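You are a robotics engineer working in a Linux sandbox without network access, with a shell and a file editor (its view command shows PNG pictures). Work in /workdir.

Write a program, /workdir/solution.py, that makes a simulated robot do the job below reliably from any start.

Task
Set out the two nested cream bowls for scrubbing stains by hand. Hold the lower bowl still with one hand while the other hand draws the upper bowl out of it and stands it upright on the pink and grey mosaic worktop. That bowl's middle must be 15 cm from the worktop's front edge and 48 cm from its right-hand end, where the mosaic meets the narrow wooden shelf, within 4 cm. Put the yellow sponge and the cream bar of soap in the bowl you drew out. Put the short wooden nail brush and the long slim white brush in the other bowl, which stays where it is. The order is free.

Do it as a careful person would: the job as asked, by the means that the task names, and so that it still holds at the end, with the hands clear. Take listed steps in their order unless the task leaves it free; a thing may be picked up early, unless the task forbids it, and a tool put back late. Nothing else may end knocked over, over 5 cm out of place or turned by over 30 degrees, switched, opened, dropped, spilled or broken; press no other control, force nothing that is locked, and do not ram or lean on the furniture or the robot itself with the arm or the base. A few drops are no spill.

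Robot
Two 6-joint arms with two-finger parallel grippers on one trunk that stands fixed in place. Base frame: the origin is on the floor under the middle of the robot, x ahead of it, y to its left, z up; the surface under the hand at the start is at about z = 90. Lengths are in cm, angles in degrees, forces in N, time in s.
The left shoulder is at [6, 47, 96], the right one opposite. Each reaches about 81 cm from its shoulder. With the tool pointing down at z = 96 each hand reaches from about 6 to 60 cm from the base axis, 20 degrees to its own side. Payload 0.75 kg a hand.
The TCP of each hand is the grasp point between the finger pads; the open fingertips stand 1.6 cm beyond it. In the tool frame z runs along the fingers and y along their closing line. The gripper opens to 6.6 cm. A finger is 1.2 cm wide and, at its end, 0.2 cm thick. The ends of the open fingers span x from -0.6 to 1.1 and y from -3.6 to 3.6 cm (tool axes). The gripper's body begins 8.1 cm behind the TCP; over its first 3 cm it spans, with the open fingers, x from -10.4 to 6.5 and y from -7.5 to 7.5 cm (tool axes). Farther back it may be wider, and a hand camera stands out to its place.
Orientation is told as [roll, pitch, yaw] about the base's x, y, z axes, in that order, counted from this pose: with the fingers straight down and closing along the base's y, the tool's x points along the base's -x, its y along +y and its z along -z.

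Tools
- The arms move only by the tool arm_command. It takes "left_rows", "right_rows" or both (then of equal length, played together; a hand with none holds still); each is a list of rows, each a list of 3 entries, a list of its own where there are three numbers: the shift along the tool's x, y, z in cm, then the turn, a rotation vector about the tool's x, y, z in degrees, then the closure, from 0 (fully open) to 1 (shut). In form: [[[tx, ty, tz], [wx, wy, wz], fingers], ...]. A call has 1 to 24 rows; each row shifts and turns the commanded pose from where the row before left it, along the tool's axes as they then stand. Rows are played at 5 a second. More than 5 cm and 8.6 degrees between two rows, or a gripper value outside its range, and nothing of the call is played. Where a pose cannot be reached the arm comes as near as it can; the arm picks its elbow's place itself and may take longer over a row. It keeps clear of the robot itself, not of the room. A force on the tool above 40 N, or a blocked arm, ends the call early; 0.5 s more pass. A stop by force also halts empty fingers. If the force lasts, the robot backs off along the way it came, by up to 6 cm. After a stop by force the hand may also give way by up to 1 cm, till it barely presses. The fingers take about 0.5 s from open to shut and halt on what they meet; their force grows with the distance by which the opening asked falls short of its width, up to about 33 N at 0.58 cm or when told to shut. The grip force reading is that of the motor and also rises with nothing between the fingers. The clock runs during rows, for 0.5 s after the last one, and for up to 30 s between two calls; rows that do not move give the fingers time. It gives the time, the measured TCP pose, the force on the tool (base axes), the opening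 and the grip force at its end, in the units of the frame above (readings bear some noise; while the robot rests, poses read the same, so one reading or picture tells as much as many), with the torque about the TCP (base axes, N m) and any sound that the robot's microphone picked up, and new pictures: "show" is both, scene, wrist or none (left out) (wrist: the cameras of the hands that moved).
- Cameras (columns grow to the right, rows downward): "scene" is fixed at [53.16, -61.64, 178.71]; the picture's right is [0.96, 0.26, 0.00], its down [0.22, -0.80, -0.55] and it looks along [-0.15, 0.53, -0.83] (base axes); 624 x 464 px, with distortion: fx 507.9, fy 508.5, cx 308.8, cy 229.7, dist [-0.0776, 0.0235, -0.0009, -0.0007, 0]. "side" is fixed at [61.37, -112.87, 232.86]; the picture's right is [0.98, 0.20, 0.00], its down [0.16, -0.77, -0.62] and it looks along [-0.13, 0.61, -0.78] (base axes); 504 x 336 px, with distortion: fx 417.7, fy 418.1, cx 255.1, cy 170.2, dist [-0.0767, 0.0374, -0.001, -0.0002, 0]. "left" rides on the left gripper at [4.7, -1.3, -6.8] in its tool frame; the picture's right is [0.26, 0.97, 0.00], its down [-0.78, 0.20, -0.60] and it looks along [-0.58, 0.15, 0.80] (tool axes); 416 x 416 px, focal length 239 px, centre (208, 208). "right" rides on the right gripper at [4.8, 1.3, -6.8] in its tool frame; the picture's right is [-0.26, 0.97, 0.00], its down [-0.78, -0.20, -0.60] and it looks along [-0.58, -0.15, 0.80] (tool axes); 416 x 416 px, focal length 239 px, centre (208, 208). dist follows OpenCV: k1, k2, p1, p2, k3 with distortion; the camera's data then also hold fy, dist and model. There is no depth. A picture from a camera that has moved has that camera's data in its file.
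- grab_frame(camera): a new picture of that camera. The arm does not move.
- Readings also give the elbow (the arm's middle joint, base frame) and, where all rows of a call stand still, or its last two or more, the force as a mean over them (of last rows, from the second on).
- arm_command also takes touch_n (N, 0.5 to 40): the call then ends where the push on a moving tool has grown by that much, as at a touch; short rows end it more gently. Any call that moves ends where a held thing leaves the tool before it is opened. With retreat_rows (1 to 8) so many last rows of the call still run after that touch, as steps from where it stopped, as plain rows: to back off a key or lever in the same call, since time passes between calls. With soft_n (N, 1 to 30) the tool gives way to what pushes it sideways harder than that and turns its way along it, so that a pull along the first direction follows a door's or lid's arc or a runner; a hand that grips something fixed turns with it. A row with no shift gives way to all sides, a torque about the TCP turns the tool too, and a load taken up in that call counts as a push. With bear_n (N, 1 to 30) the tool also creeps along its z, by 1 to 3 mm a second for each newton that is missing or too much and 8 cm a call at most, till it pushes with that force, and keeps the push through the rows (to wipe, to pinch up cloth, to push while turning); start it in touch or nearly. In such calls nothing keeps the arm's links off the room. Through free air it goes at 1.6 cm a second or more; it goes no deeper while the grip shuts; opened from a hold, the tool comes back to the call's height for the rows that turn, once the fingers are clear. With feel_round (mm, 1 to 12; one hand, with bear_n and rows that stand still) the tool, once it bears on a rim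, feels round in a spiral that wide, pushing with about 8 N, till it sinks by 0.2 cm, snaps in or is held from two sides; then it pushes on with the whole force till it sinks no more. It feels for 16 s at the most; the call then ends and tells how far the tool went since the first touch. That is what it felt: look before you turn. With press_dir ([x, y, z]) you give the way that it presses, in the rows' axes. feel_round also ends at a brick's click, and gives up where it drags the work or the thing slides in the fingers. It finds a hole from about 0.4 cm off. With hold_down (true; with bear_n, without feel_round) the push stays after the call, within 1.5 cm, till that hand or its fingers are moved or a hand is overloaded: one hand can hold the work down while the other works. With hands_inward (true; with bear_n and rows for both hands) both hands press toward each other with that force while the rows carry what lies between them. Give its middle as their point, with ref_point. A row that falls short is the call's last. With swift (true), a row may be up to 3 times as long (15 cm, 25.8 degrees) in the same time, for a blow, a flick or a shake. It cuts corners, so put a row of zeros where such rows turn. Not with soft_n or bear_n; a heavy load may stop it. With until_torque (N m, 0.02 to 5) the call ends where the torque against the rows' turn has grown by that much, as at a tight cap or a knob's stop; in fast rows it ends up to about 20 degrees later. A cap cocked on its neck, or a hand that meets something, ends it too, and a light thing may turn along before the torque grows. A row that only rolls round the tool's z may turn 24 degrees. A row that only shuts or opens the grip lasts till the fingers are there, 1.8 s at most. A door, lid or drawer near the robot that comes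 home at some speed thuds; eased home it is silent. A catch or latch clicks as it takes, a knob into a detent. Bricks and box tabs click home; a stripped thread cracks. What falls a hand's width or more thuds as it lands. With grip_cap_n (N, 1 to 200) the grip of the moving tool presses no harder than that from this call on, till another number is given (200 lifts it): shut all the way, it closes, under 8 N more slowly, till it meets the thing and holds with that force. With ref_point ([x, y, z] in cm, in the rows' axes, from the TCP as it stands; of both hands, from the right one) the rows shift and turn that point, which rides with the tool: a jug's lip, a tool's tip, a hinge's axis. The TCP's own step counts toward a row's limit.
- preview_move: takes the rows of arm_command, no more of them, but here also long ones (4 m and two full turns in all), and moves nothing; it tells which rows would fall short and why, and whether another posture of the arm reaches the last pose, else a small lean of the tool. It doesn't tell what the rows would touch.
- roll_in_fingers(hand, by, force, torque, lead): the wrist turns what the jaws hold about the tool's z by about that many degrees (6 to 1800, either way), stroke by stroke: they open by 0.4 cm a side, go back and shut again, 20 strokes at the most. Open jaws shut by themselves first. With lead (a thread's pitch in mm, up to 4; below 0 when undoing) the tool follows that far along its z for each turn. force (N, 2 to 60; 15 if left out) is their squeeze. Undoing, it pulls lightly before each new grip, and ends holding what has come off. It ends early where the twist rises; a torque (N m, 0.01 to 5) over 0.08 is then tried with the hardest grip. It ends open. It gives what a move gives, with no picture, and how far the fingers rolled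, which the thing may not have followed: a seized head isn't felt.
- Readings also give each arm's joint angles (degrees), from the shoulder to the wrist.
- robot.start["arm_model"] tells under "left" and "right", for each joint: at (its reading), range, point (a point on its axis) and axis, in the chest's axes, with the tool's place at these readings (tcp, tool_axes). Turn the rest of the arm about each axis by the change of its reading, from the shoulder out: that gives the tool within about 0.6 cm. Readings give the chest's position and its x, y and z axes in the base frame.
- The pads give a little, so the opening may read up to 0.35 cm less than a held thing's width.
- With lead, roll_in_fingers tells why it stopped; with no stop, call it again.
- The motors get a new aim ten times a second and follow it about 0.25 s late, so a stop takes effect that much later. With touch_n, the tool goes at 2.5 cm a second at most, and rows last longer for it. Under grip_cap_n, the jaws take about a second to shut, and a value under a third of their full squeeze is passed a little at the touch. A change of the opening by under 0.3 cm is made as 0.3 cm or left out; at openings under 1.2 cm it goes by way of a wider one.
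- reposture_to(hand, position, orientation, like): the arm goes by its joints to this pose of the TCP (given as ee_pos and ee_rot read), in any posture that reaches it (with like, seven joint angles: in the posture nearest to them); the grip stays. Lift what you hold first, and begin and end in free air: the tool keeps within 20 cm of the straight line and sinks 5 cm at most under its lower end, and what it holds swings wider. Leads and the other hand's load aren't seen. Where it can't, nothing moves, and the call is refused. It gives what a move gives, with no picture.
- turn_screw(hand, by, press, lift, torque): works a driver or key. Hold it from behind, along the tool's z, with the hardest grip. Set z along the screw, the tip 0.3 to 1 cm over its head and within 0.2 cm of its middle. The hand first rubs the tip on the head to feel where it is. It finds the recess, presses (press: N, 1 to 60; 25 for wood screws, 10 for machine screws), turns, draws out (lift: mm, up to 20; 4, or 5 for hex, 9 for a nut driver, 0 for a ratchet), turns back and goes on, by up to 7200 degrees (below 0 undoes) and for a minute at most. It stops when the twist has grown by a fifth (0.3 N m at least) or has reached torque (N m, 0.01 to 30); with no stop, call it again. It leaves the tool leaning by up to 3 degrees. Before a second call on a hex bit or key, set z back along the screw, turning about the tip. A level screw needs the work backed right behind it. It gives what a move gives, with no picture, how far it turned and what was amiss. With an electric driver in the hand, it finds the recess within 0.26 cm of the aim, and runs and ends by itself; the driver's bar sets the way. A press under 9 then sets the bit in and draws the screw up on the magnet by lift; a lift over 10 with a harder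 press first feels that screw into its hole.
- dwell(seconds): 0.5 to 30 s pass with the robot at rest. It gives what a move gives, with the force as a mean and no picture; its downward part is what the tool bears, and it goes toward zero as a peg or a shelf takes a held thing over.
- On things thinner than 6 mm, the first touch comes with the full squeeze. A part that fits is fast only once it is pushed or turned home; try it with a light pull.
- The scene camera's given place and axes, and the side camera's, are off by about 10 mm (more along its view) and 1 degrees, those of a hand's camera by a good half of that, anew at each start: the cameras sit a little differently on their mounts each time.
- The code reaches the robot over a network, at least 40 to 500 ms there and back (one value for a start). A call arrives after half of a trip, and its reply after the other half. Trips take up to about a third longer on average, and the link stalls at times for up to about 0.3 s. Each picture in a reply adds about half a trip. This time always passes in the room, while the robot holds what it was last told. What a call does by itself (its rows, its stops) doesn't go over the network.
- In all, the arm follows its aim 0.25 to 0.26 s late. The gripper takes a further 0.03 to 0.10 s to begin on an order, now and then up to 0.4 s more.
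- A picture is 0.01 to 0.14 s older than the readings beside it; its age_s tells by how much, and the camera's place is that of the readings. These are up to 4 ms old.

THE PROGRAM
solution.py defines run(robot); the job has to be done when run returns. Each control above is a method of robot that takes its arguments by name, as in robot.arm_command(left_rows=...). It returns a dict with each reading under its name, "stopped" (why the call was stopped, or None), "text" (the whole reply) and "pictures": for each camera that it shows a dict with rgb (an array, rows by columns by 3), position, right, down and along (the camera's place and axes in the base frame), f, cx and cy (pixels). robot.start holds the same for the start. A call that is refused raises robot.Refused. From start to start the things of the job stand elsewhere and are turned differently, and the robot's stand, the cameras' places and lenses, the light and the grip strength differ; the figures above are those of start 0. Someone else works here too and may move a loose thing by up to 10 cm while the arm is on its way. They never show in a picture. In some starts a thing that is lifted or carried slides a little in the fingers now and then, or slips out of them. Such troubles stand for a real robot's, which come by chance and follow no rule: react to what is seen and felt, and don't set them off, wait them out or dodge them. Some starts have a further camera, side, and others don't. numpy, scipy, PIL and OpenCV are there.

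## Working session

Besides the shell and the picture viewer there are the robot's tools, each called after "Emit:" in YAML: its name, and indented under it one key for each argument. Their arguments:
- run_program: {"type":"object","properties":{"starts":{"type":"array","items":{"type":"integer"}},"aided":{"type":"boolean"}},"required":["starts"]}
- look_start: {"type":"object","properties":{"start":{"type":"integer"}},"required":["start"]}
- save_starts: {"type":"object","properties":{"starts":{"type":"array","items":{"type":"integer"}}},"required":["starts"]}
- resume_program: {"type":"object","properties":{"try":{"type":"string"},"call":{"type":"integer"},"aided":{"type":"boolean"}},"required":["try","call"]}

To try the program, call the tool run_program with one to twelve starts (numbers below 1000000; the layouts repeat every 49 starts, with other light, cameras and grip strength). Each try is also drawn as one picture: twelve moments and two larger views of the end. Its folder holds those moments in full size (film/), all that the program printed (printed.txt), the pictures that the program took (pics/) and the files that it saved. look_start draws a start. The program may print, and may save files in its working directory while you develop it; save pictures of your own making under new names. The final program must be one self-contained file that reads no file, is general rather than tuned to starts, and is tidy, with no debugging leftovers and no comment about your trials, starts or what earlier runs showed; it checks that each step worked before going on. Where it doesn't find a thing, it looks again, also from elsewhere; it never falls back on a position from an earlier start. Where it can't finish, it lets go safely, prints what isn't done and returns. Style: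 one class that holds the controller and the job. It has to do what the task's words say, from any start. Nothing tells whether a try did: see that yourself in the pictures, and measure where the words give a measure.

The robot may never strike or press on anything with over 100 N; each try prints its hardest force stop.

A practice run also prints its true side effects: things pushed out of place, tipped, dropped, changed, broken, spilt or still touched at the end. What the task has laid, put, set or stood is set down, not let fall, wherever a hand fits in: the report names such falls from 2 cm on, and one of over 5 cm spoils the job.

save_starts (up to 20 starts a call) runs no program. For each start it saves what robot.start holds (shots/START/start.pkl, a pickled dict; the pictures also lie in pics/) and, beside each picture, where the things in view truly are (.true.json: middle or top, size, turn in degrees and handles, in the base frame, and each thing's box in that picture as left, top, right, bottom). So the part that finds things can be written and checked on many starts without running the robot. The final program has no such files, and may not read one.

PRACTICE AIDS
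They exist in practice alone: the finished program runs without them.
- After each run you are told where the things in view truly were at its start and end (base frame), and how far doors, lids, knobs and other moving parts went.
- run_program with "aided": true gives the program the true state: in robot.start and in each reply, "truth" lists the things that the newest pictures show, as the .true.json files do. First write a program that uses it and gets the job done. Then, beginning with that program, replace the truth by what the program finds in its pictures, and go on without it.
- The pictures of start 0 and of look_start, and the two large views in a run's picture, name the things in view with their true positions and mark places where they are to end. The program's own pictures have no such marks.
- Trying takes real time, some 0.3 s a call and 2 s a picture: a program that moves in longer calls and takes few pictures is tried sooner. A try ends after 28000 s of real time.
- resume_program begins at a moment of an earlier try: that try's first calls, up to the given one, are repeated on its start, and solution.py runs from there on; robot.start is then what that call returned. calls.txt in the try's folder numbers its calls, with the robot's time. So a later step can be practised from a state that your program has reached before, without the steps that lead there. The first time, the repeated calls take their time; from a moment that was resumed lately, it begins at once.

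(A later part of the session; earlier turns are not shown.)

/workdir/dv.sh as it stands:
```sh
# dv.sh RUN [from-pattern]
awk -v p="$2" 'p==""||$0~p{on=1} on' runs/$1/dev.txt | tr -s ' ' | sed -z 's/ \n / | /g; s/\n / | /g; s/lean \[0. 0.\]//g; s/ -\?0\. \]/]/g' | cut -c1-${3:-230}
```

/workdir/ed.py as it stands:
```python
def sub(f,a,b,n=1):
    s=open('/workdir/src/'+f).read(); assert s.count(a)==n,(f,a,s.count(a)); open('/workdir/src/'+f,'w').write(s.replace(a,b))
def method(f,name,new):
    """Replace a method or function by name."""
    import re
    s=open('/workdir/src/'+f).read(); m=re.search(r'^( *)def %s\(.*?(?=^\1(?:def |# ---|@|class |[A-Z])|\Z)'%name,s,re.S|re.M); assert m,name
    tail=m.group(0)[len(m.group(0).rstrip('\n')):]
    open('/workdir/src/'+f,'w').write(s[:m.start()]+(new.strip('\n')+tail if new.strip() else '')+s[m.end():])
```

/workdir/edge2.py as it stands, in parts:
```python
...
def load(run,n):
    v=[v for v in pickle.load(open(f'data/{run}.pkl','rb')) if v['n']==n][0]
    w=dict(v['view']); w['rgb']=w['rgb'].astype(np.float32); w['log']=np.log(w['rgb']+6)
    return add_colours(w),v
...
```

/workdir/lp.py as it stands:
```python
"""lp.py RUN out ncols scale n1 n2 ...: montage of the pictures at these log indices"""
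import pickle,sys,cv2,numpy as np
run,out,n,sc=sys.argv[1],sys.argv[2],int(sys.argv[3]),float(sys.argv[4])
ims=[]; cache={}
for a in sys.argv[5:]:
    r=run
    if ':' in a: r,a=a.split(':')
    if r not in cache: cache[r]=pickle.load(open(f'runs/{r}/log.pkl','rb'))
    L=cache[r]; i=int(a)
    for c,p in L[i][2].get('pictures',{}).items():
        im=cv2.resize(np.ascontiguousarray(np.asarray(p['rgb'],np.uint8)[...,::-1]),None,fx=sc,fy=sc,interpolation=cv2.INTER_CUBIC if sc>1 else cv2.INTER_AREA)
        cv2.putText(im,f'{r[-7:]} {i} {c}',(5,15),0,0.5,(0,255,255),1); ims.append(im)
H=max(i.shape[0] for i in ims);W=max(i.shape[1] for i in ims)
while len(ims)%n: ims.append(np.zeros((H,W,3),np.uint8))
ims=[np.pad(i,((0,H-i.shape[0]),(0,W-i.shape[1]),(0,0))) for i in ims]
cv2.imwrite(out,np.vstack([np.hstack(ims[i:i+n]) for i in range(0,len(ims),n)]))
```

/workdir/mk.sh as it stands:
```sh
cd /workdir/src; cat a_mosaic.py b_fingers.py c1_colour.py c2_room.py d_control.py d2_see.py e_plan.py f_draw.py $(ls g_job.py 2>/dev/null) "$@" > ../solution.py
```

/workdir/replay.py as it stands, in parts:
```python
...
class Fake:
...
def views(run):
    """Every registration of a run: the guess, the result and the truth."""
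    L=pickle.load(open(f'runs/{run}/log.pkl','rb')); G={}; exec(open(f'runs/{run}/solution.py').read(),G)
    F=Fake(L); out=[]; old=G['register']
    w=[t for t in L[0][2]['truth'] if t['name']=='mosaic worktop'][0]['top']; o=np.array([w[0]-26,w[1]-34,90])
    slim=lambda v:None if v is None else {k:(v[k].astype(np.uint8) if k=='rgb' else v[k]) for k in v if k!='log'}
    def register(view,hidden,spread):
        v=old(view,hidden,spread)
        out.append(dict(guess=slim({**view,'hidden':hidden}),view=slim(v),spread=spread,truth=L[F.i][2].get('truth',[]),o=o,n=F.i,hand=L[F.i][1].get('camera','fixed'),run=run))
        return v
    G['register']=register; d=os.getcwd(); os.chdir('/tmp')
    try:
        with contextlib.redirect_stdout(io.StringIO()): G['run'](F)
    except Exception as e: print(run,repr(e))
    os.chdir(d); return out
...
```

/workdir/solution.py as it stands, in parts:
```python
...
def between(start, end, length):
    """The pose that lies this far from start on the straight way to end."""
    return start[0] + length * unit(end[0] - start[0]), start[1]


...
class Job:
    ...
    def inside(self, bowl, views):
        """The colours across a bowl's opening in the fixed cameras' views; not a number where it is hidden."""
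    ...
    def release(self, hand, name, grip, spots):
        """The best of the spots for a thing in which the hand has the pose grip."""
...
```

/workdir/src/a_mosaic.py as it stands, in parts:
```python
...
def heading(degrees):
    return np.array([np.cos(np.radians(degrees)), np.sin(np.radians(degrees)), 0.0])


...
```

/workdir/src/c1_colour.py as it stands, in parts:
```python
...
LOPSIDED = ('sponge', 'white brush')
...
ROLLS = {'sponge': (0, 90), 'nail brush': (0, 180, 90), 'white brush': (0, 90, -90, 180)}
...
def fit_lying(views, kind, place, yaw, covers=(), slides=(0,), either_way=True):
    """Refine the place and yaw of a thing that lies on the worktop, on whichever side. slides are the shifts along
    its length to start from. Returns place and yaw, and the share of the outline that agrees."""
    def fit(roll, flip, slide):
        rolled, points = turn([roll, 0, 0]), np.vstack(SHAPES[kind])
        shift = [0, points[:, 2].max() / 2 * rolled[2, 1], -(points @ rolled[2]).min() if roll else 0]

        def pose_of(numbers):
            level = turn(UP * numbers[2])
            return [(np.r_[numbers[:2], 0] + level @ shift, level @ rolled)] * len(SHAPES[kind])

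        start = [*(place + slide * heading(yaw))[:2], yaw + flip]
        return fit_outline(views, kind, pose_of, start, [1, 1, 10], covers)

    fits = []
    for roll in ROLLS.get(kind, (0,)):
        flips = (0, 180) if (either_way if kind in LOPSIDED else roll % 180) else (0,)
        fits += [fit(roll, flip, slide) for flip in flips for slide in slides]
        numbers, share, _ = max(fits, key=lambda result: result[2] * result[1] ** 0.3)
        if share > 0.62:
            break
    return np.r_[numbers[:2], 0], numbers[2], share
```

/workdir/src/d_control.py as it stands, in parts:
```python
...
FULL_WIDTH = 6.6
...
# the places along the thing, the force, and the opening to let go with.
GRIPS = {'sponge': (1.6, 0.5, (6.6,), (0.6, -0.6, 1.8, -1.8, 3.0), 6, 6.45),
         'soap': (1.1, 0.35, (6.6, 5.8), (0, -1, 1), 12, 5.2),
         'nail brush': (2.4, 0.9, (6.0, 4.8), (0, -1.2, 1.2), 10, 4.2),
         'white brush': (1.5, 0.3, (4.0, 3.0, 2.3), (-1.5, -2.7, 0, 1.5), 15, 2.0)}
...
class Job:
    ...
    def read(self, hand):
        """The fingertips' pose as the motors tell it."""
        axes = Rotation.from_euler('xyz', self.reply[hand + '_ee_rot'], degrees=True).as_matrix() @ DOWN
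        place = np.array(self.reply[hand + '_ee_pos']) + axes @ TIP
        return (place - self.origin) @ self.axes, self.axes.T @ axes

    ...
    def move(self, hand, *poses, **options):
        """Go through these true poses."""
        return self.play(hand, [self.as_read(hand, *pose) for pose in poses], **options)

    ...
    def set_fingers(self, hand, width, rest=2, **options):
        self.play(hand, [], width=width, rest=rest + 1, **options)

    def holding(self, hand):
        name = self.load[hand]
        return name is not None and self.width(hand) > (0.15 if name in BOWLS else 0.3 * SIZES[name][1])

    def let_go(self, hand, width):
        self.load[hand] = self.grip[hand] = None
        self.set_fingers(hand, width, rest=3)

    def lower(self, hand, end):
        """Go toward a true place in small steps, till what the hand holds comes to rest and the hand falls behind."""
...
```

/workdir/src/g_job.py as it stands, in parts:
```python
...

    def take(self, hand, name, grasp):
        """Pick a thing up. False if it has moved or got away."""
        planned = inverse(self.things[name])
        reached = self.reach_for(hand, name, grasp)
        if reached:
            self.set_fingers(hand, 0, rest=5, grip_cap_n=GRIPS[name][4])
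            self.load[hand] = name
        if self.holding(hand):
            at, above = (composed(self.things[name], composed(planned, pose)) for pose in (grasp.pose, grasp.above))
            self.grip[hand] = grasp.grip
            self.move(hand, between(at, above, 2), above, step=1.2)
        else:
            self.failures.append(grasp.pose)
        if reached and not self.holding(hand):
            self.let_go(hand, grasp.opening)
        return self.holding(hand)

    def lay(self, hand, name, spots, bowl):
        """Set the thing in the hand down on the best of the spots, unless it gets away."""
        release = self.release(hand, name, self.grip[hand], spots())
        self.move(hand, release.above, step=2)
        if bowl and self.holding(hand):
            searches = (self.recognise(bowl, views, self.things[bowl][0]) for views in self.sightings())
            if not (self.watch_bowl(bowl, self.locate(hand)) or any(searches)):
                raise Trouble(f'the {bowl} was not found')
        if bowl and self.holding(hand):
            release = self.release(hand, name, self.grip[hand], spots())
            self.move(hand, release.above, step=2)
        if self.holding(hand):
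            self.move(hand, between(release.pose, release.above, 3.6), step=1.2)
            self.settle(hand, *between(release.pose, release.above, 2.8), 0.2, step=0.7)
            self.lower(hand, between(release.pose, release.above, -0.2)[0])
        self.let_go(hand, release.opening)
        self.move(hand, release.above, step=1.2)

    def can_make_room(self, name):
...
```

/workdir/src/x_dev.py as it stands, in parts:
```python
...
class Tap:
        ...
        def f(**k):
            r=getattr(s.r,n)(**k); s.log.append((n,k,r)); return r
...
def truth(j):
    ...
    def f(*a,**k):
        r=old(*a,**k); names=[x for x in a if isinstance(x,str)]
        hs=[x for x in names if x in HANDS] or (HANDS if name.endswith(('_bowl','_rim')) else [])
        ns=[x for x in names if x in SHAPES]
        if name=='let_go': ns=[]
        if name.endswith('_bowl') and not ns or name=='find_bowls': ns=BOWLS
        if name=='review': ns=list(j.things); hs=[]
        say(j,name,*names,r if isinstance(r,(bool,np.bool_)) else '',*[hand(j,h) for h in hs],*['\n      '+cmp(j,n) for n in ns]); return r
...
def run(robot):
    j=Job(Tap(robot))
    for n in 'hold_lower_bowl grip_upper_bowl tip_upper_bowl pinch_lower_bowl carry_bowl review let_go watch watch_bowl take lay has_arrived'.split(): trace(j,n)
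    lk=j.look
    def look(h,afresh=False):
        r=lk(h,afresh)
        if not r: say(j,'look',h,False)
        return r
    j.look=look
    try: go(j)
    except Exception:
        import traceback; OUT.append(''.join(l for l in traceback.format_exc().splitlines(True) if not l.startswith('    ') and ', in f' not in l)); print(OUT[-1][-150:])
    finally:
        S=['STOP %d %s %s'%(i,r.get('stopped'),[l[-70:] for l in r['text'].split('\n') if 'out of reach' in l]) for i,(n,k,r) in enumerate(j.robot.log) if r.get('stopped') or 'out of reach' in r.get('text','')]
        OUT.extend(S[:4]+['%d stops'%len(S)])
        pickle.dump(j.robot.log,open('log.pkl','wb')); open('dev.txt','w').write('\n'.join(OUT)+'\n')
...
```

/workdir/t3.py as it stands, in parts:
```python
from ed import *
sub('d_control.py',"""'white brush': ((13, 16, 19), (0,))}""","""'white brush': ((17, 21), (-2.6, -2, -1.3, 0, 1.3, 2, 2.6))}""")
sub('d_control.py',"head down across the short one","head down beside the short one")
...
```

```bash
cd /workdir && sh dv.sh 023_start19 '^147 ' 420 | head -18 | sed 's/| [sf] [a-z]* \(n[0-9] \)\?[-0-9.]* *//g'; echo; sh dv.sh 023_start4 '^19[0-9] ' 330 | sed 's/| [sf] [a-z]* \(n[0-9] \)\?[-0-9.]* *//g' | grep -v review| head -14
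```

```text
147 206s review sponge | lower true [15.3 29.5 3.4] t0 err [-0.01 0.18]  | sponge true [26.1 48.3 1.4] t0 err [ 0.37 0.09] -8 | soap true [17.2 54.5 2.8] t15 err [-0.04 -0.4 0.38] -0 | nail brush true [19.1 14.8 1.7] t0 err [-0.06 -0.14] 1 | white brush true [7.1 5.9 1.2] t1 err [-0.07 0.31 0.1 ] -2 | upper true [16.9 55. 3.4] t0 err [-0.1 -0.21]  
151 214s watch_bowl upper bowl True l [17.26 62.67 8.14] lag [-0.15 0.12 0.12] w 2.70 r [ 5.04 3.96 19.52] lag [ 0.08 -0.01 -0.47] w 6.61 | upper true [16.9 55. 3.4] t0 err [-0.1 -0.02] 
157 222s grip_upper_bowl True l [17.14 61.77 5.07] lag [-0.21 -0.19 0.11] w 0.30 r [ 5.02 3.94 19.51] lag [ 0.06 -0.04 -0.48] w 6.61 | lower true [15.3 29.5 3.4] t0 err [-0.01 0.18]  | upper true [16.9 55.1 3.4] t0 err [-0.1 -0.12]  
166 233s carry_bowl l [14.68 63.42 5.03] lag [ 0.15 -0.37 0.14] w 0.30 r [ 5.02 3.94 19.51] lag [ 0.06 -0.04 -0.48] w 6.61 | lower true [15.3 29.5 3.4] t0 err [-0.01 0.18]  | upper true [14.4 56.8 3.4] t0 err [ 0. -0.27 -0.18] lean [-0.1 -2.2]
167 235s let_go left l [14.64 63.59 4.94] lag [ 0.11 -0.21 0.05] w 2.58 
174 240s review upper bowl | lower true [15.3 29.5 3.4] t0 err [ 0.01 0.15]  | sponge true [26.1 48.3 1.4] t0 err [ 0.08 0.11] -8 | soap true [14.7 56.3 2.8] t15 err [1.39 1.94 0.56] 0 | nail brush true [19.1 14.8 1.7] t0 err [-0.04 -0.11] -0 | white brush true [7.1 5.9 1.2] t1 err [0.58 0.28 0.1 ] -2 | upper true [14.4 56.8 3.4] t0 err [-0.16 0.04]  
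176 247s watch sponge True | sponge true [26.1 48.3 1.4] t0 err [ 0.14 0.08] -8 
179 251s watch sponge True | sponge true [26.1 48.3 1.4] t0 err [ 0.13 0.07] -8
183 260s take left sponge True l [25.76 47.09 9.75] lag [-0.07 0.05 0.45] w 4.71 | sponge true [26. 48.4 10.9] t0 err [ 0.09 0.05 -0.26] -8 
185 263s watch_bowl upper bowl True l [14.15 56.65 10.6 ] lag [-0.06 -0.07 0.29] w 4.71 r [ 5.19 4.1 19.51] lag [ 0.18 0.09 -0.49] w 6.61 | upper true [14.4 56.8 3.4] t0 err [-0.19 -0.07] 
195 274s let_go left l [14.33 56.63 4.59] lag [-0.01 -0.03 -0.01] w 6.42
196 276s lay left sponge upper bowl l [14.21 56.64 10.02] lag [-0.09 -0.04 -0.3 ] w 6.42 | sponge true [14.1 57.9 7.6] t0 err [-0.53 1.13 -2.39] 60 | upper true [14.4 56.8 3.4] t0 err [-0.19 -0.07]  
202 279s has_arrived sponge True | sponge true [ -6.2 58.5 -88.6] t0 err [ -1.13 -19.17 93.81] 60
202 279s review sponge | lower true [15.3 29.5 3.4] t0 err [ 0.03 0.02]  | sponge true [ -6.2 58.5 -88.6] t0 err [ -0.89 -19.22 94.33] 60 | soap true [14.7 56.3 2.8] t15 err [1.35 1.97 0.56] 0 | nail brush true [19.1 14.8 1.7] t0 err [-0.06 -0.12] 0 | white brush true [7.1 5.9 1.2] t1 err [0.56 0.28 0.1 ] -2 | upper true [14.4 56.8 3.4] t0 err [-0.12 0.08]  
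204 285s watch nail brush True | nail brush true [19.1 14.8 1.7] t0 err [-0.07 -0.06] -0 
207 289s watch nail brush True | nail brush true [19.1 14.8 1.7] t0 err [-0.08 -0.07] 0
213 301s take right nail brush True r [18.05 14.47 11.32] lag [-0.03 -0.11 -0.53] w 3.53 | nail brush true [19.2 14.7 12.2] t0 err [-0.22 -0.06 -0.17] 0
215 304s let_go right r [18.1 14.39 11.08] lag [ 0.05 -0.08 0.02] w 6.61

191 296s watch nail brush True | nail brush true [30.6 22.5 1.7] t0 err [ 0.1 0.04] -1
195 305s take right nail brush True r [27.43 20.97 10.68] lag [-0.04 -0.09 -0.25] w 3.59 | nail brush true [26.9 20.6 11.1] t0 err [-0.24 0.05 -0.03] -0
197 308s let_go right r [25.33 20.01 8.4 ] lag [-0.12 0.15 0.51] w 6.59
198 308s DROPPED nail brush 
207 325s watch nail brush True | nail brush true [24.2 17. 1.8] t90 err [ 0.13 1.32 -0.1 ] -1 
210 329s watch nail brush True | nail brush true [24.2 17. 1.8] t90 err [ 0.12 1.31 -0.1 ] -0
212 332s take right nail brush False r [25.64 16.91 2.87] lag [ 0.09 -0.06 2.2 ] w 6.07 | nail brush true [24.3 17.2 1.7] t77 err [ 0.38 1.25] -2 
221 352s watch nail brush True | nail brush true [24.4 17.3 1.7] t77 err [ 0.13 1.3] 2 
224 356s watch nail brush True | nail brush true [24.4 17.3 1.7] t77 err [ 0.29 1.12] -0
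227 360s take right nail brush False r [25.55 16.92 2.82] lag [ 0.04 -0.32 1.96] w 6.01 | nail brush true [24.5 17.4 1.7] t77 err [ 0.41 1.04] -0 
236 376s watch nail brush True | nail brush true [25. 17.4 1.8] t90 err [ 0.18 -0.03 -0.1 ] -0 
239 380s watch nail brush True | nail brush true [25. 17.4 1.8] t90 err [ 0.18 -0.04 -0.1 ] -0
244 391s take right nail brush True r [24.01 13.68 10.65] lag [-0.27 0.02 -0.11] w 3.35 | nail brush true [23.7 11.9 11.3] t90 err [ 0.11 -0.01 -0.11] -0 
247 401s watch_bowl lower bowl True l [ 8.08 57.77 20.66] lag [ 0.07 -0.21 -0.3 ] w 6.49 r [12.08 31.28 11.01] lag [-0.07 -0.16 0.3 ] w 3.35 | lower true [14.4 29.7 3.4] t0 err [-0.07 -0.16] 
```

```bash
cd /workdir && cat > tr1.py <<'EOF'
"""tr1.py RUN a-b name hand: truth of a thing per call"""
import pickle,sys,numpy as np
np.set_printoptions(precision=2,suppress=True,linewidth=200)
L=pickle.load(open(f'runs/{sys.argv[1]}/log.pkl','rb')); a,b=map(int,sys.argv[2].split('-')); h=sys.argv[3]
w=[t for t in L[0][2]['truth'] if t['name']=='mosaic worktop'][0]['top']; o=np.array([w[0]-26,w[1]-34,90])
for i in range(a,b+1):
    n,k,r=L[i]
    T=['%s %s y%s t%s'%(t['name'][:6],t['centre']-o,t.get('yaw'),t.get('tilt')) for t in r.get('truth',[]) if any(t['name'].startswith(x) for x in sys.argv[4:]) and (t['name']!='cereal bowl' or ((t['centre']-o)[1]>41)==(h=='left'))]
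    print(i,'%.1f'%r.get('clock',0),n[:3],k.get('camera',len(k.get(h+'_rows',[]))),r[h+'_ee_pos']-o if h+'_ee_pos' in r else '',r.get(h+'_ee_rot'),'w',r.get(h+'_gripper_width'),'F',r.get(h+'_wrist_force'),*T,[l for l in r['text'].split('\n') if 'sound' in l or 'hear' in l])
EOF
python tr1.py 023_start19 186-199 left sponge soap cereal; ls runs/023_start19/film runs/023_start19/pics | tr '\n' ' ' | cut -c1-1500
```

```text
186 264.0 arm 1 [14.4  56.63 12.01] [1.6, -11.7, -31.3] w 4.71 F [-6.4, 4.2, -0.6] cereal [14.4 56.8  3.4] y-102.0 t0 sponge [12.9 57.4 11.1] yNone tNone soap b [14.7 56.3  2.8] y180.0 t15 []
187 265.1 arm 2 [14.6  56.63 10.22] [1.5, -11.8, -31.3] w 4.71 F [0.1, -2.0, 7.3] cereal [14.4 56.8  3.4] y-102.0 t0 sponge [13.1 57.4  9.4] yNone tNone soap b [14.7 56.3  2.8] y180.0 t15 []
188 266.3 arm 3 [14.56 56.76  9.2 ] [1.7, -12.0, -30.8] w 4.71 F [3.4, -0.1, 6.3] cereal [14.4 56.8  3.4] y-102.0 t0 sponge [13.1 57.5  8.3] yNone tNone soap b [14.7 56.3  2.8] y180.0 t15 []
189 267.1 arm 1 [14.56 56.68  8.45] [1.7, -12.0, -30.8] w 4.71 F [2.9, -0.2, 7.8] cereal [14.4 56.8  3.4] y-102.0 t0 sponge [13.1 57.5  7.6] yNone tNone soap b [14.7 56.3  2.8] y180.0 t15 []
190 268.0 arm 1 [14.57 56.67  8.03] [1.7, -11.9, -30.9] w 4.71 F [1.7, -0.3, 6.2] cereal [14.4 56.8  3.4] y-102.0 t0 sponge [13.1 57.4  7.2] yNone tNone soap b [14.7 56.3  2.8] y180.0 t15 []
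191 268.8 arm 1 [14.64 56.61  7.64] [1.7, -12.0, -30.9] w 4.71 F [2.3, -1.8, 7.6] cereal [14.4 56.8  3.4] y-102.0 t0 sponge [13.1 57.4  6.8] yNone tNone soap b [14.7 56.3  2.8] y180.0 t15 []
192 269.7 arm 1 [14.66 56.59  7.21] [1.7, -12.0, -30.9] w 4.71 F [2.0, -1.0, 6.8] cereal [14.4 56.8  3.4] y-102.0 t0 sponge [13.2 57.4  6.3] yNone tNone soap b [14.7 56.3  2.8] y180.0 t15 []
193 270.5 arm 1 [14.67 56.58  6.79] [1.7, -12.0, -30.9] w 4.71 F [1.4, -1.5, 7.6] cereal [14.4 56.8  3.4] y-102.0 t0 sponge [13.2 57.4  5.9] yNone tNone soap b [14.7 56.3  2.8] y180.0 t15 []
194 271.4 arm 1 [14.63 56.6   6.35] [1.7, -12.0, -31.0] w 4.71 F [1.4, -2.6, 6.8] cereal [14.4 56.8  3.4] y-102.0 t0 sponge [13.2 57.4  5.5] yNone tNone soap b [14.7 56.3  2.8] y180.0 t15 []
195 273.9 arm 4 [14.64 56.63  6.32] [1.8, -12.0, -31.0] w 6.42 F [1.1, -0.6, 1.6] cereal [14.4 56.8  3.4] y-102.0 t0 sponge [13.4 57.4  4.9] yNone tNone soap b [14.7 56.3  2.8] y180.0 t15 []
196 275.5 arm 5 [14.52 56.64 11.75] [1.8, -11.8, -31.0] w 6.42 F [-0.7, -2.1, -9.7] cereal [14.4 56.8  3.4] y-102.0 t0 sponge [14.1 57.9  7.6] yNone tNone soap b [14.7 56.3  2.8] y180.0 t15 []
197 277.2 arm 5 [ 8.59 57.96 22.44] [1.4, 0.1, -37.0] w 6.42 F [-6.5, 5.8, -10.8] cereal [14.4 56.8  3.4] y-102.0 t0 sponge [ 7.9 59.9  9.9] yNone tNone soap b [14.7 56.3  2.8] y180.0 t15 []
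198 0.0 gra left  None w None F None cereal [14.4 56.8  3.4] y-102.0 t0 sponge [ 8.7 62.5  9.8] yNone tNone soap b [14.7 56.3  2.8] y180.0 t15 []
199 278.7 arm 0 [ 8.53 57.93 22.53] [1.4, 0.2, -37.3] w 6.42 F [-4.5, 4.2, -8.0] cereal [14.4 56.8  3.4] y-102.0 t0 sponge [ -3.2  71.7 -54.5] yNone tNone soap b [14.7 56.3  2.8] y180.0 t15 []
runs/023_start19/film: 00_0s.png 01_33s.png 02_56s.png 03_85s.png 04_118s.png 05_141s.png 06_197s.png 07_239s.png 08_310s.png 09_395s.png 10_428s.png 11_458s.png  runs/023_start19/pics: 000_left.json 000_left.png 000_right.json 000_right.png 000_scene.json 000_scene.png 000_side.json 000_side.png 002_left.json 002_left.png 005_right.json 005_right.png 007_right.json 007_right.png 010_right.json 010_right.png 012_left.json 012_left.png 015_right.json 015_right.png 016_scene.json 016_scene.png 017_side.json 017_side.png 021_right.json 021_right.png 025_right.json 025_right.png 034_right.json 034_right.png 044_left.json 044_left.png 047_left.json 047_left.png 065_scene.json 065_scene.png 066_side.json 066_side.png 069_left.json 069_left.png 084_left.json 084_left.png 086_right.json 086_right.png 087_scene.json 087_scene.png 088_side.json 088_side.png 090_left.json 090_left.png 093_left.json 093_left.png 101_scene.json 101_scene.png 102_side.json 102_side.png 104_left.json 104_left.png 112_left.json 112_left.png 115_right.json 115_right.png 116_scene.json 116_scene.png 117_side.json 117_side.png 119_left.json 119_left.png 123_left.json 123_left.png 130_left.json 130_left.png 147_left.json 147_left.png 149_right.json 149_right.png 150_scene.json 150_scene.png 151_side.json 151_side.png 153_left.json 153_left.png 157_left.json 157_left.png 169_left.json 169_left.png 171_right.json 171_right.png 172_scene.json 172_scene.png 173_side.json 173_side.png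 175_left.json 175_left.png 177_l
```

```bash
cd /workdir && cat > /tmp/e5.py <<'EOF'
import sys; sys.path.insert(0,'/workdir')
from ed import *
sub('d_control.py',"1.8, -1.8, 3.0), 6, 6.45),","1.8, -1.8, 3.0), 6, 6.6),")
sub('d_control.py',"(0, -1, 1), 12, 5.2),","(0, -1, 1), 12, 5.4),")
sub('d_control.py',"(2.4, 0.9, (6.0, 4.8), (0, -1.2, 1.2), 10, 4.2),","(2.4, 0.9, (6.6, 5.8, 4.8), (0, -1.2, 1.2), 10, 5.0),")
sub('g_job.py',"""            self.lower(hand, between(release.pose, release.above, -0.2)[0])
        self.let_go(hand, release.opening)
        self.move(hand, release.above, step=1.2)
""","""        for _ in range(3):
            self.lower(hand, between(release.pose, release.above, -0.2)[0])
            self.let_go(hand, release.opening)
            self.move(hand, release.above, step=1.2)
            # A thing that has jammed between the open fingers comes along; shutting them tells.
            if not self.shut_on(hand, name):
                break
        self.let_go(hand, FULL_WIDTH)
""")
sub('g_job.py',"""    def take(self, hand, name, grasp):""",'''    def shut_on(self, hand, name):
        """Shut the fingers as firmly as suits a thing. False if it isn't between them."""
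        self.set_fingers(hand, 0, rest=5, grip_cap_n=GRIPS[name][4])
        self.load[hand] = name
        return self.holding(hand)

    def take(self, hand, name, grasp):''')
sub('g_job.py',"""        if reached:
            self.set_fingers(hand, 0, rest=5, grip_cap_n=GRIPS[name][4])
            self.load[hand] = name
        if self.holding(hand):
""","""        if reached and self.shut_on(hand, name):
""")
sub('x_dev.py',"take lay has_arrived'","take lay has_arrived shut_on'")
EOF
python /tmp/e5.py; cat > arr1.py <<'EOF'
"""arr1.py RUN...: replay and record the bowls' inside colours before/after each arrival; also lying fits"""
import pickle,sys,io,contextlib,os,numpy as np
from replay import Fake
for run in sys.argv[1:]:
    L=pickle.load(open(f'runs/{run}/log.pkl','rb')); G={}; exec(open(f'runs/{run}/solution.py').read(),G)
    F=Fake(L); out=[]; J=G['Job']; old=J.has_arrived; fits=[]
    def ha(j,name,views):
        out.append((name,F.i,{b:(j.insides[b],j.inside(b,views)) for b in G['BOWLS']})); return old(j,name,views)
    J.has_arrived=ha
    fl=G['_fl']
    def rec(views,kind,*a,**k):
        if kind in('nail brush','sponge') : fits.append((F.i,[{q:(v[q].astype(np.float16) if q=='colour' else v[q].astype(np.uint8) if q=='rgb' else v[q]) for q in v if q!='log'} for v in views] if len(views)==1 else None,kind,a,k))
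        return fl(views,kind,*a,**k)
    G['_fl']=rec
    d=os.getcwd(); os.chdir('/tmp')
    try:
        with contextlib.redirect_stdout(io.StringIO()): G['run'](F)
    except Exception as e: print(run,repr(e))
    os.chdir(d); pickle.dump((out,[f for f in fits if f[1]]),open(f'data/arr_{run}.pkl','wb')); print(run,F.i,len(L),len(out),flush=True)
EOF
(python arr1.py 022_start20 022_start22 022_start25 022_start26 022_start29 023_start19 023_start14 > /tmp/a1.txt 2>&1 &  python arr1.py 022_start30 022_start31 022_start32 022_start33 022_start34 023_start4 023_start38 > /tmp/a2.txt 2>&1; wait); cat /tmp/a1.txt /tmp/a2.txt
```

```text
022_start20 220 221 4
022_start22 206 207 4
022_start25 210 211 4
022_start26 210 211 4
022_start29 221 222 4
023_start19 323 324 6
023_start14 302 303 4
022_start30 197 198 4
022_start31 224 225 4
022_start32 205 206 4
022_start33 228 229 4
022_start34 213 214 4
023_start4 333 334 4
023_start38 417 418 8
```

```bash
cd /workdir && cat > arr2.py <<'EOF'
import pickle,glob,numpy as np,warnings
warnings.simplefilter('ignore')
np.set_printoptions(precision=2,suppress=True,linewidth=220)
B={'soap':'upper bowl','sponge':'upper bowl','nail brush':'lower bowl','white brush':'lower bowl'}
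R={}
for f in sorted(glob.glob('data/arr_*.pkl')):
    for name,i,d in pickle.load(open(f,'rb'))[0]:
        row=[]
        for b in (B[name],[x for x in d if x!=B[name]][0]):
            a,c=d[b]; ch=c-a
            m={'sponge':ch[:,0]>.3,'nail brush':(ch[:,1]>.07)&(ch[:,0]>0.0),'white brush':ch[:,0]<-.1,'soap':(abs(ch[:,2]-np.nanmedian(ch[:,2],axis=1,keepdims=True))>.25)&(abs(ch[:,0])<.15)}[name]
            row.append('%s nan %s'%(m.mean(1),np.isnan(ch[:,0]).mean(1)))
        R.setdefault(name,[]).append('%s %d | %s | other %s'%(f[9:-4],i,*row))
for n in R: print(n); print('\n'.join(R[n]))
EOF
python arr2.py
```

```text
soap
022_start20 126 | [0.22 0.11] nan [0.02 0.52] | other [0.   0.12] nan [0.21 0.13]
022_start22 105 | [0.21 0.24] nan [0.03 0.11] | other [0.14 0.01] nan [0.3  0.21]
022_start25 102 | [0.14 0.18] nan [0.   0.04] | other [0.   0.12] nan [0.   0.48]
022_start26 113 | [0.21 0.22] nan [0.03 0.12] | other [0.05 0.  ] nan [0.21 0.93]
022_start29 120 | [0.17 0.11] nan [0.03 0.57] | other [0.1 0. ] nan [0.22 0.  ]
022_start30 95 | [0.08 0.2 ] nan [0.1  0.09] | other [0.2  0.01] nan [0.23 0.19]
022_start31 98 | [0.39 0.07] nan [0.11 0.01] | other [0.16 0.02] nan [0.04 0.3 ]
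022_start32 113 | [0.21 0.28] nan [0.02 0.06] | other [0.07 0.08] nan [0.05 0.28]
022_start33 120 | [0.27 0.05] nan [0.2  0.09] | other [0.07 0.01] nan [0.39 0.46]
022_start34 91 | [0.23 0.2 ] nan [0.02 0.09] | other [0.13 0.  ] nan [0.22 0.4 ]
023_start14 133 | [0.18 0.15] nan [0.02 0.61] | other [0.04 0.03] nan [0.02 0.  ]
023_start19 127 | [0.28 0.09] nan [0.03 0.  ] | other [0.06 0.  ] nan [0.59 0.  ]
023_start38 124 | [0.21 0.18] nan [0.05 0.16] | other [0. 0.] nan [0. 0.]
023_start4 132 | [0.32 0.05] nan [0.14 0.  ] | other [0.09 0.11] nan [0.28 0.01]
sponge
022_start20 159 | [0.59 0.26] nan [0.06 0.58] | other [0. 0.] nan [0.23 0.08]
022_start22 140 | [0.61 0.59] nan [0.05 0.17] | other [0. 0.] nan [0.28 0.38]
022_start25 138 | [0.64 0.61] nan [0.   0.06] | other [0. 0.] nan [0.   0.45]
022_start26 144 | [0.64 0.46] nan [0.07 0.15] | other [0. 0.] nan [0.17 0.93]
022_start29 153 | [0.63 0.16] nan [0.05 0.51] | other [0. 0.] nan [0.2 0. ]
022_start30 136 | [0.   0.19] nan [0.1  0.43] | other [0. 0.] nan [0.61 0.17]
022_start31 137 | [0.38 0.  ] nan [0.1  0.15] | other [0. 0.] nan [0.03 0.29]
022_start32 142 | [0.65 0.58] nan [0.07 0.06] | other [0. 0.] nan [0.04 0.33]
022_start33 152 | [0.52 0.  ] nan [0.17 0.07] | other [0. 0.] nan [0.47 0.47]
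022_start34 124 | [0.66 0.48] nan [0.07 0.09] | other [0. 0.] nan [0.21 0.39]
023_start14 185 | [0.57 0.13] nan [0.06 0.61] | other [0. 0.] nan [0. 0.]
023_start19 202 | [0. 0.] nan [0.06 0.  ] | other [0. 0.] nan [0.57 0.  ]
023_start38 177 | [0.56 0.28] nan [0.05 0.17] | other [0. 0.] nan [0. 0.]
023_start4 186 | [0.49 0.56] nan [0.24 0.  ] | other [0. 0.] nan [0.28 0.  ]
nail brush
022_start20 188 | [0.06 0.22] nan [0.33 0.11] | other [0.   0.02] nan [0.04 0.6 ]
022_start22 170 | [0.26 0.  ] nan [0.41 0.38] | other [0.   0.02] nan [0.02 0.17]
022_start25 173 | [0.33 0.09] nan [0.06 0.5 ] | other [0. 0.] nan [0.   0.03]
022_start26 175 | [0.35 0.  ] nan [0.27 0.93] | other [0. 0.] nan [0.07 0.15]
022_start29 184 | [0.05 0.42] nan [0.26 0.05] | other [0. 0.] nan [0.05 0.57]
022_start30 165 | [0.07 0.  ] nan [0.6  0.15] | other [0.   0.22] nan [0.1  0.45]
022_start31 176 | [0.34 0.42] nan [0.04 0.03] | other [0.01 0.  ] nan [0.07 0.16]
022_start32 173 | [0.28 0.2 ] nan [0.08 0.35] | other [0.   0.01] nan [0.08 0.06]
022_start33 187 | [0.08 0.1 ] nan [0.85 0.69] | other [0.   0.26] nan [0.31 0.09]
022_start34 153 | [0.22 0.  ] nan [0.32 0.4 ] | other [0. 0.] nan [0.08 0.09]
023_start14 239 | [0.21 0.26] nan [0.07 0.05] | other [0. 0.] nan [0.04 0.63]
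023_start19 222 | [0. 0.] nan [0.52 0.  ] | other [0. 0.] nan [0.06 0.  ]
023_start19 228 | [0. 0.] nan [0.72 0.  ] | other [0. 0.] nan [0.11 0.  ]
023_start19 267 | [0.23 0.26] nan [0.57 0.34] | other [0.03 0.13] nan [0.16 0.  ]
023_start38 195 | [0. 0.] nan [0. 0.] | other [0. 0.] nan [0.05 0.18]
023_start38 232 | [0.14 0.29] nan [0.22 0.04] | other [0.  0.1] nan [0.05 0.24]
023_start4 270 | [0.01 0.23] nan [0.27 0.12] | other [0. 0.] nan [0.18 0.  ]
white brush
022_start20 218 | [0.02 0.04] nan [0.3  0.12] | other [0.   0.06] nan [0.04 0.47]
022_start22 204 | [0.02 0.  ] nan [0.45 0.25] | other [0.05 0.01] nan [0.02 0.11]
022_start25 208 | [0.1  0.12] nan [0.08 0.47] | other [0.01 0.03] nan [0.   0.04]
022_start26 208 | [0.18 0.  ] nan [0.27 0.95] | other [0.03 0.1 ] nan [0.07 0.13]
022_start29 219 | [0.03 0.16] nan [0.36 0.07] | other [0.03 0.1 ] nan [0.06 0.75]
022_start30 195 | [0.12 0.  ] nan [0.24 0.16] | other [0. 0.] nan [0.12 0.13]
022_start31 222 | [0.58 0.19] nan [0.32 0.06] | other [0.47 0.01] nan [0.05 0.23]
022_start32 203 | [0.11 0.09] nan [0.09 0.32] | other [0.   0.02] nan [0.08 0.06]
022_start33 226 | [0.01 0.14] nan [0.86 0.32] | other [0.03 0.  ] nan [0.27 0.03]
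022_start34 211 | [0.15 0.  ] nan [0.32 0.42] | other [0.13 0.06] nan [0.08 0.09]
023_start14 300 | [0.12 0.15] nan [0.1  0.08] | other [0.01 0.02] nan [0.05 0.67]
023_start19 321 | [0.1  0.19] nan [0.66 0.01] | other [0. 0.] nan [0.06 0.  ]
023_start38 253 | [0. 0.] nan [0.18 0.05] | other [0.   0.01] nan [0.04 0.18]
023_start38 259 | [0.02 0.  ] nan [0.22 0.05] | other [0.01 0.26] nan [0.05 0.22]
023_start38 265 | [0. 0.] nan [0.18 0.05] | other [0.01 0.13] nan [0.05 0.19]
023_start38 271 | [0.06 0.35] nan [0.42 0.09] | other [0.22 0.15] nan [0.09 0.17]
023_start4 331 | [0.08 0.17] nan [0.3  0.15] | other [0.03 0.  ] nan [0.18 0.01]
```

```bash
cd /workdir && cat > /tmp/e6.py <<'EOF'
import sys; sys.path.insert(0,'/workdir')
from ed import *
sub('c1_colour.py',"""        numbers, share, _ = max(fits, key=lambda result: result[2] * result[1] ** 0.3)
        if share > 0.62:
""","""        numbers, share, _ = max(fits, key=lambda result: result[2] * result[1] ** 0.3)
        if share > (0.62 if kind == 'white brush' else 0.8):
""")
EOF
python /tmp/e6.py; cat > fl1.py <<'EOF'
from offl import *
import glob
from collections import Counter
old=fit_outline; LOG=[]
def fit_outline(*a,**k):
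    r=old(*a,**k); LOG.append(r); return r
for f in sorted(glob.glob('data/arr_*.pkl')):
    L=pickle.load(open(f'runs/{f[9:-4]}/log.pkl','rb')); w=[t for t in L[0][2]['truth'] if t['name']=='mosaic worktop'][0]['top']; o=np.array([w[0]-26,w[1]-34,90])
    for i,views,kind,a,k in pickle.load(open(f,'rb'))[1]:
        for v in views: v['rgb']=v['rgb'].astype(np.float32); v['colour']=v['colour'].astype(np.float32)
        t=[t for r in L[:i+1] for t in r[2].get('truth',[]) if t['name']==kind][-1]
        LOG.clear(); p,y,s=fit_lying(views,kind,*a[:3],**k)
        e=(p-(t['centre']-o))[:2]+(0.8*heading(y)[:2] if kind=='sponge' else 0)
        if len(LOG)>(2 if kind=='sponge' else 1) or np.linalg.norm(e)>.4: print(f[9:-4],i,kind,'tilt',t.get('tilt'),'err',e,['%.2f/%d/%.0f'%(r[1],r[2],r[2]*r[1]**.3) for r in LOG])
EOF
python fl1.py
cat > src/x_after.py <<'EOF'
def go(j):
    lay=j.lay
    def lay2(hand,name,spots,bowl):
        r=lay(hand,name,spots,bowl); v=j.look(hand)
        if v: AFTER.append((name,bowl,{q:(v[0][q].astype(np.float16) if q=='colour' else v[0][q].astype(np.uint8) if q=='rgb' else v[0][q]) for q in v[0] if q!='log'},dict(j.things),dict(j.holder),dict(truth(j))))
        return r
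    j.lay=lay2
    j.run(); pickle.dump(AFTER,open('after.pkl','wb'))
AFTER=[]
EOF
sh mk.sh x_dev.py x_after.py && python -c "import solution"
```

```text
023_start38 203 nail brush tilt 180 err [-1.5  0.1] []
023_start38 206 nail brush tilt 180 err [-1.5  0.2] []
023_start4 207 nail brush tilt 90 err [ 1.3 -0.4] []
023_start4 210 nail brush tilt 90 err [ 1.3 -0.4] []
023_start4 221 nail brush tilt 77 err [ 1.3 -0.4] []
023_start4 224 nail brush tilt 77 err [ 1.1 -0.5] []
```

```bash
cd /workdir && sed -i 's/^for f in sorted(glob/import offl; offl.fit_outline=fit_outline\nfor f in sorted(glob/' fl1.py && python fl1.py; python lp.py 023_start4 v/c.png 4 1 207 210 023_start38:203 023_start38:206
```

```text
022_start30 97 sponge tilt None err [0.1 0. ] ['0.74/54/49', '0.46/38/30', '0.09/7/3', '0.04/3/1']
022_start30 138 nail brush tilt 0 err [-0.1 -0.1] ['0.77/78/72', '0.63/64/56', '0.44/43/34', '0.42/40/31']
022_start33 125 sponge tilt None err [-0.1  0.2] ['0.76/83/76', '0.37/45/33', '0.33/34/24', '0.13/13/7']
023_start14 205 nail brush tilt 90 err [-0.2 -0.1] ['0.30/24/17', '0.29/23/16', '0.09/8/4', '0.98/62/62']
023_start14 208 nail brush tilt 90 err [-0.1 -0.2] ['0.29/22/15', '0.26/20/13', '0.06/5/2', '1.00/66/66']
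023_start19 236 nail brush tilt 180 err [-0.1 -0.1] ['0.36/31/23', '0.78/67/62', '0.54/45/37', '0.44/34/27']
023_start19 239 nail brush tilt 180 err [-0.1 -0.2] ['0.41/36/28', '0.92/77/75']
023_start38 147 sponge tilt None err [0.1 0.2] ['0.71/79/71', '0.52/58/48', '0.30/31/21', '0.16/15/9']
023_start38 179 nail brush tilt 0 err [-0.1 -0.2] ['0.78/73/68', '0.57/54/46', '0.34/34/25', '0.37/32/24']
023_start38 182 nail brush tilt 0 err [-0.1 -0.1] ['0.79/71/66', '0.31/32/23', '0.28/30/20', '0.37/32/24']
023_start38 203 nail brush tilt 180 err [-1.5  0.1] ['0.11/9/5', '0.13/12/6', '0.21/21/13', '0.58/42/36']
023_start38 206 nail brush tilt 180 err [-1.5  0.2] ['0.16/12/7', '0.10/6/3', '0.20/19/12', '0.59/42/36']
023_start4 207 nail brush tilt 90 err [ 1.3 -0.4] ['0.40/36/27', '0.35/31/23', '0.26/19/13', '0.83/57/54']
023_start4 210 nail brush tilt 90 err [ 1.3 -0.4] ['0.40/34/26', '0.40/35/27', '0.02/2/1', '0.70/56/50']
023_start4 221 nail brush tilt 77 err [ 1.3 -0.4] ['0.51/50/41', '0.43/42/33', '0.32/30/21', '0.56/50/42']
023_start4 224 nail brush tilt 77 err [ 1.1 -0.5] ['0.45/42/33', '0.38/40/30', '0.04/4/2', '0.67/49/43']
023_start4 236 nail brush tilt 90 err [-0.1 -0.2] ['0.37/33/25', '0.36/33/24', '0.87/59/57', '0.06/5/2']
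023_start4 239 nail brush tilt 90 err [-0.1 -0.2] ['0.37/34/25', '0.38/34/25', '1.00/70/70', '0.05/5/2']
```

View /workdir/v/c.png

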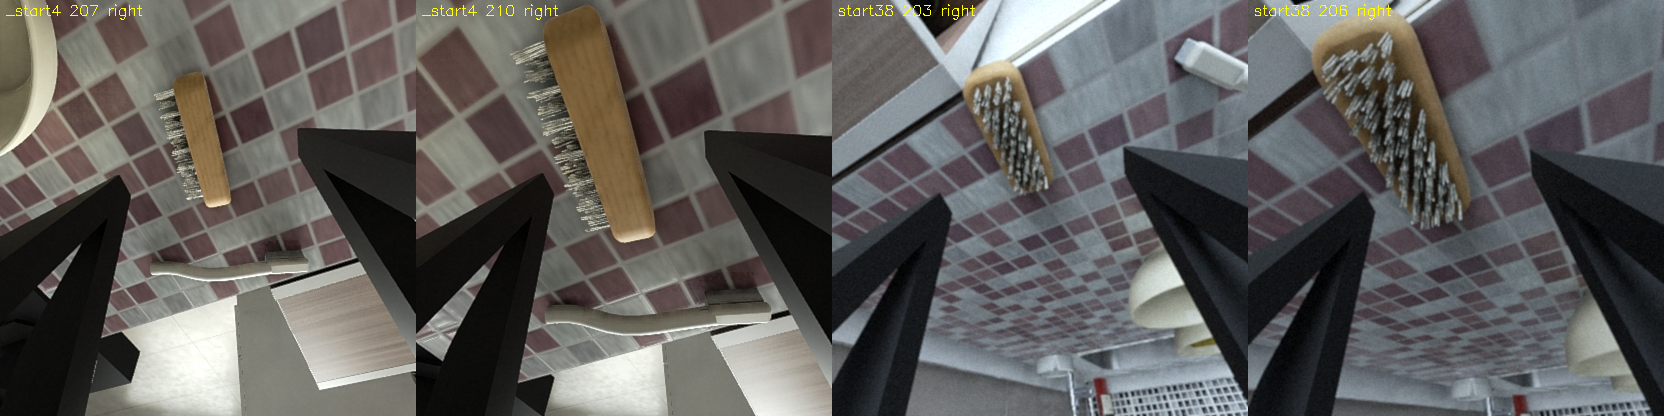

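```bash
cd /workdir && cat > /tmp/e7.py <<'EOF'
import sys; sys.path.insert(0,'/workdir')
from ed import *
sub('c1_colour.py',"""        shift = [0, points[:, 2].max() / 2 * rolled[2, 1], -(points @ rolled[2]).min() if roll else 0]
""","""        middle = (points[:, 2].min() + points[:, 2].max()) / 2
        shift = [0, middle * rolled[2, 1], -(points @ rolled[2]).min() if roll else 0]
""")
sub('c1_colour.py',"""    fits = []
    for roll in ROLLS.get(kind, (0,)):
        flips = (0, 180) if (either_way if kind in LOPSIDED else roll % 180) else (0,)
""","""    fits, flips = [], (0, 180) if either_way and kind in LOPSIDED else (0,)
    for roll in ROLLS.get(kind, (0,)):
""")
EOF
python /tmp/e7.py; sh mk.sh x_dev.py x_after.py && python -c "import solution"
```

```text
(no output)
```

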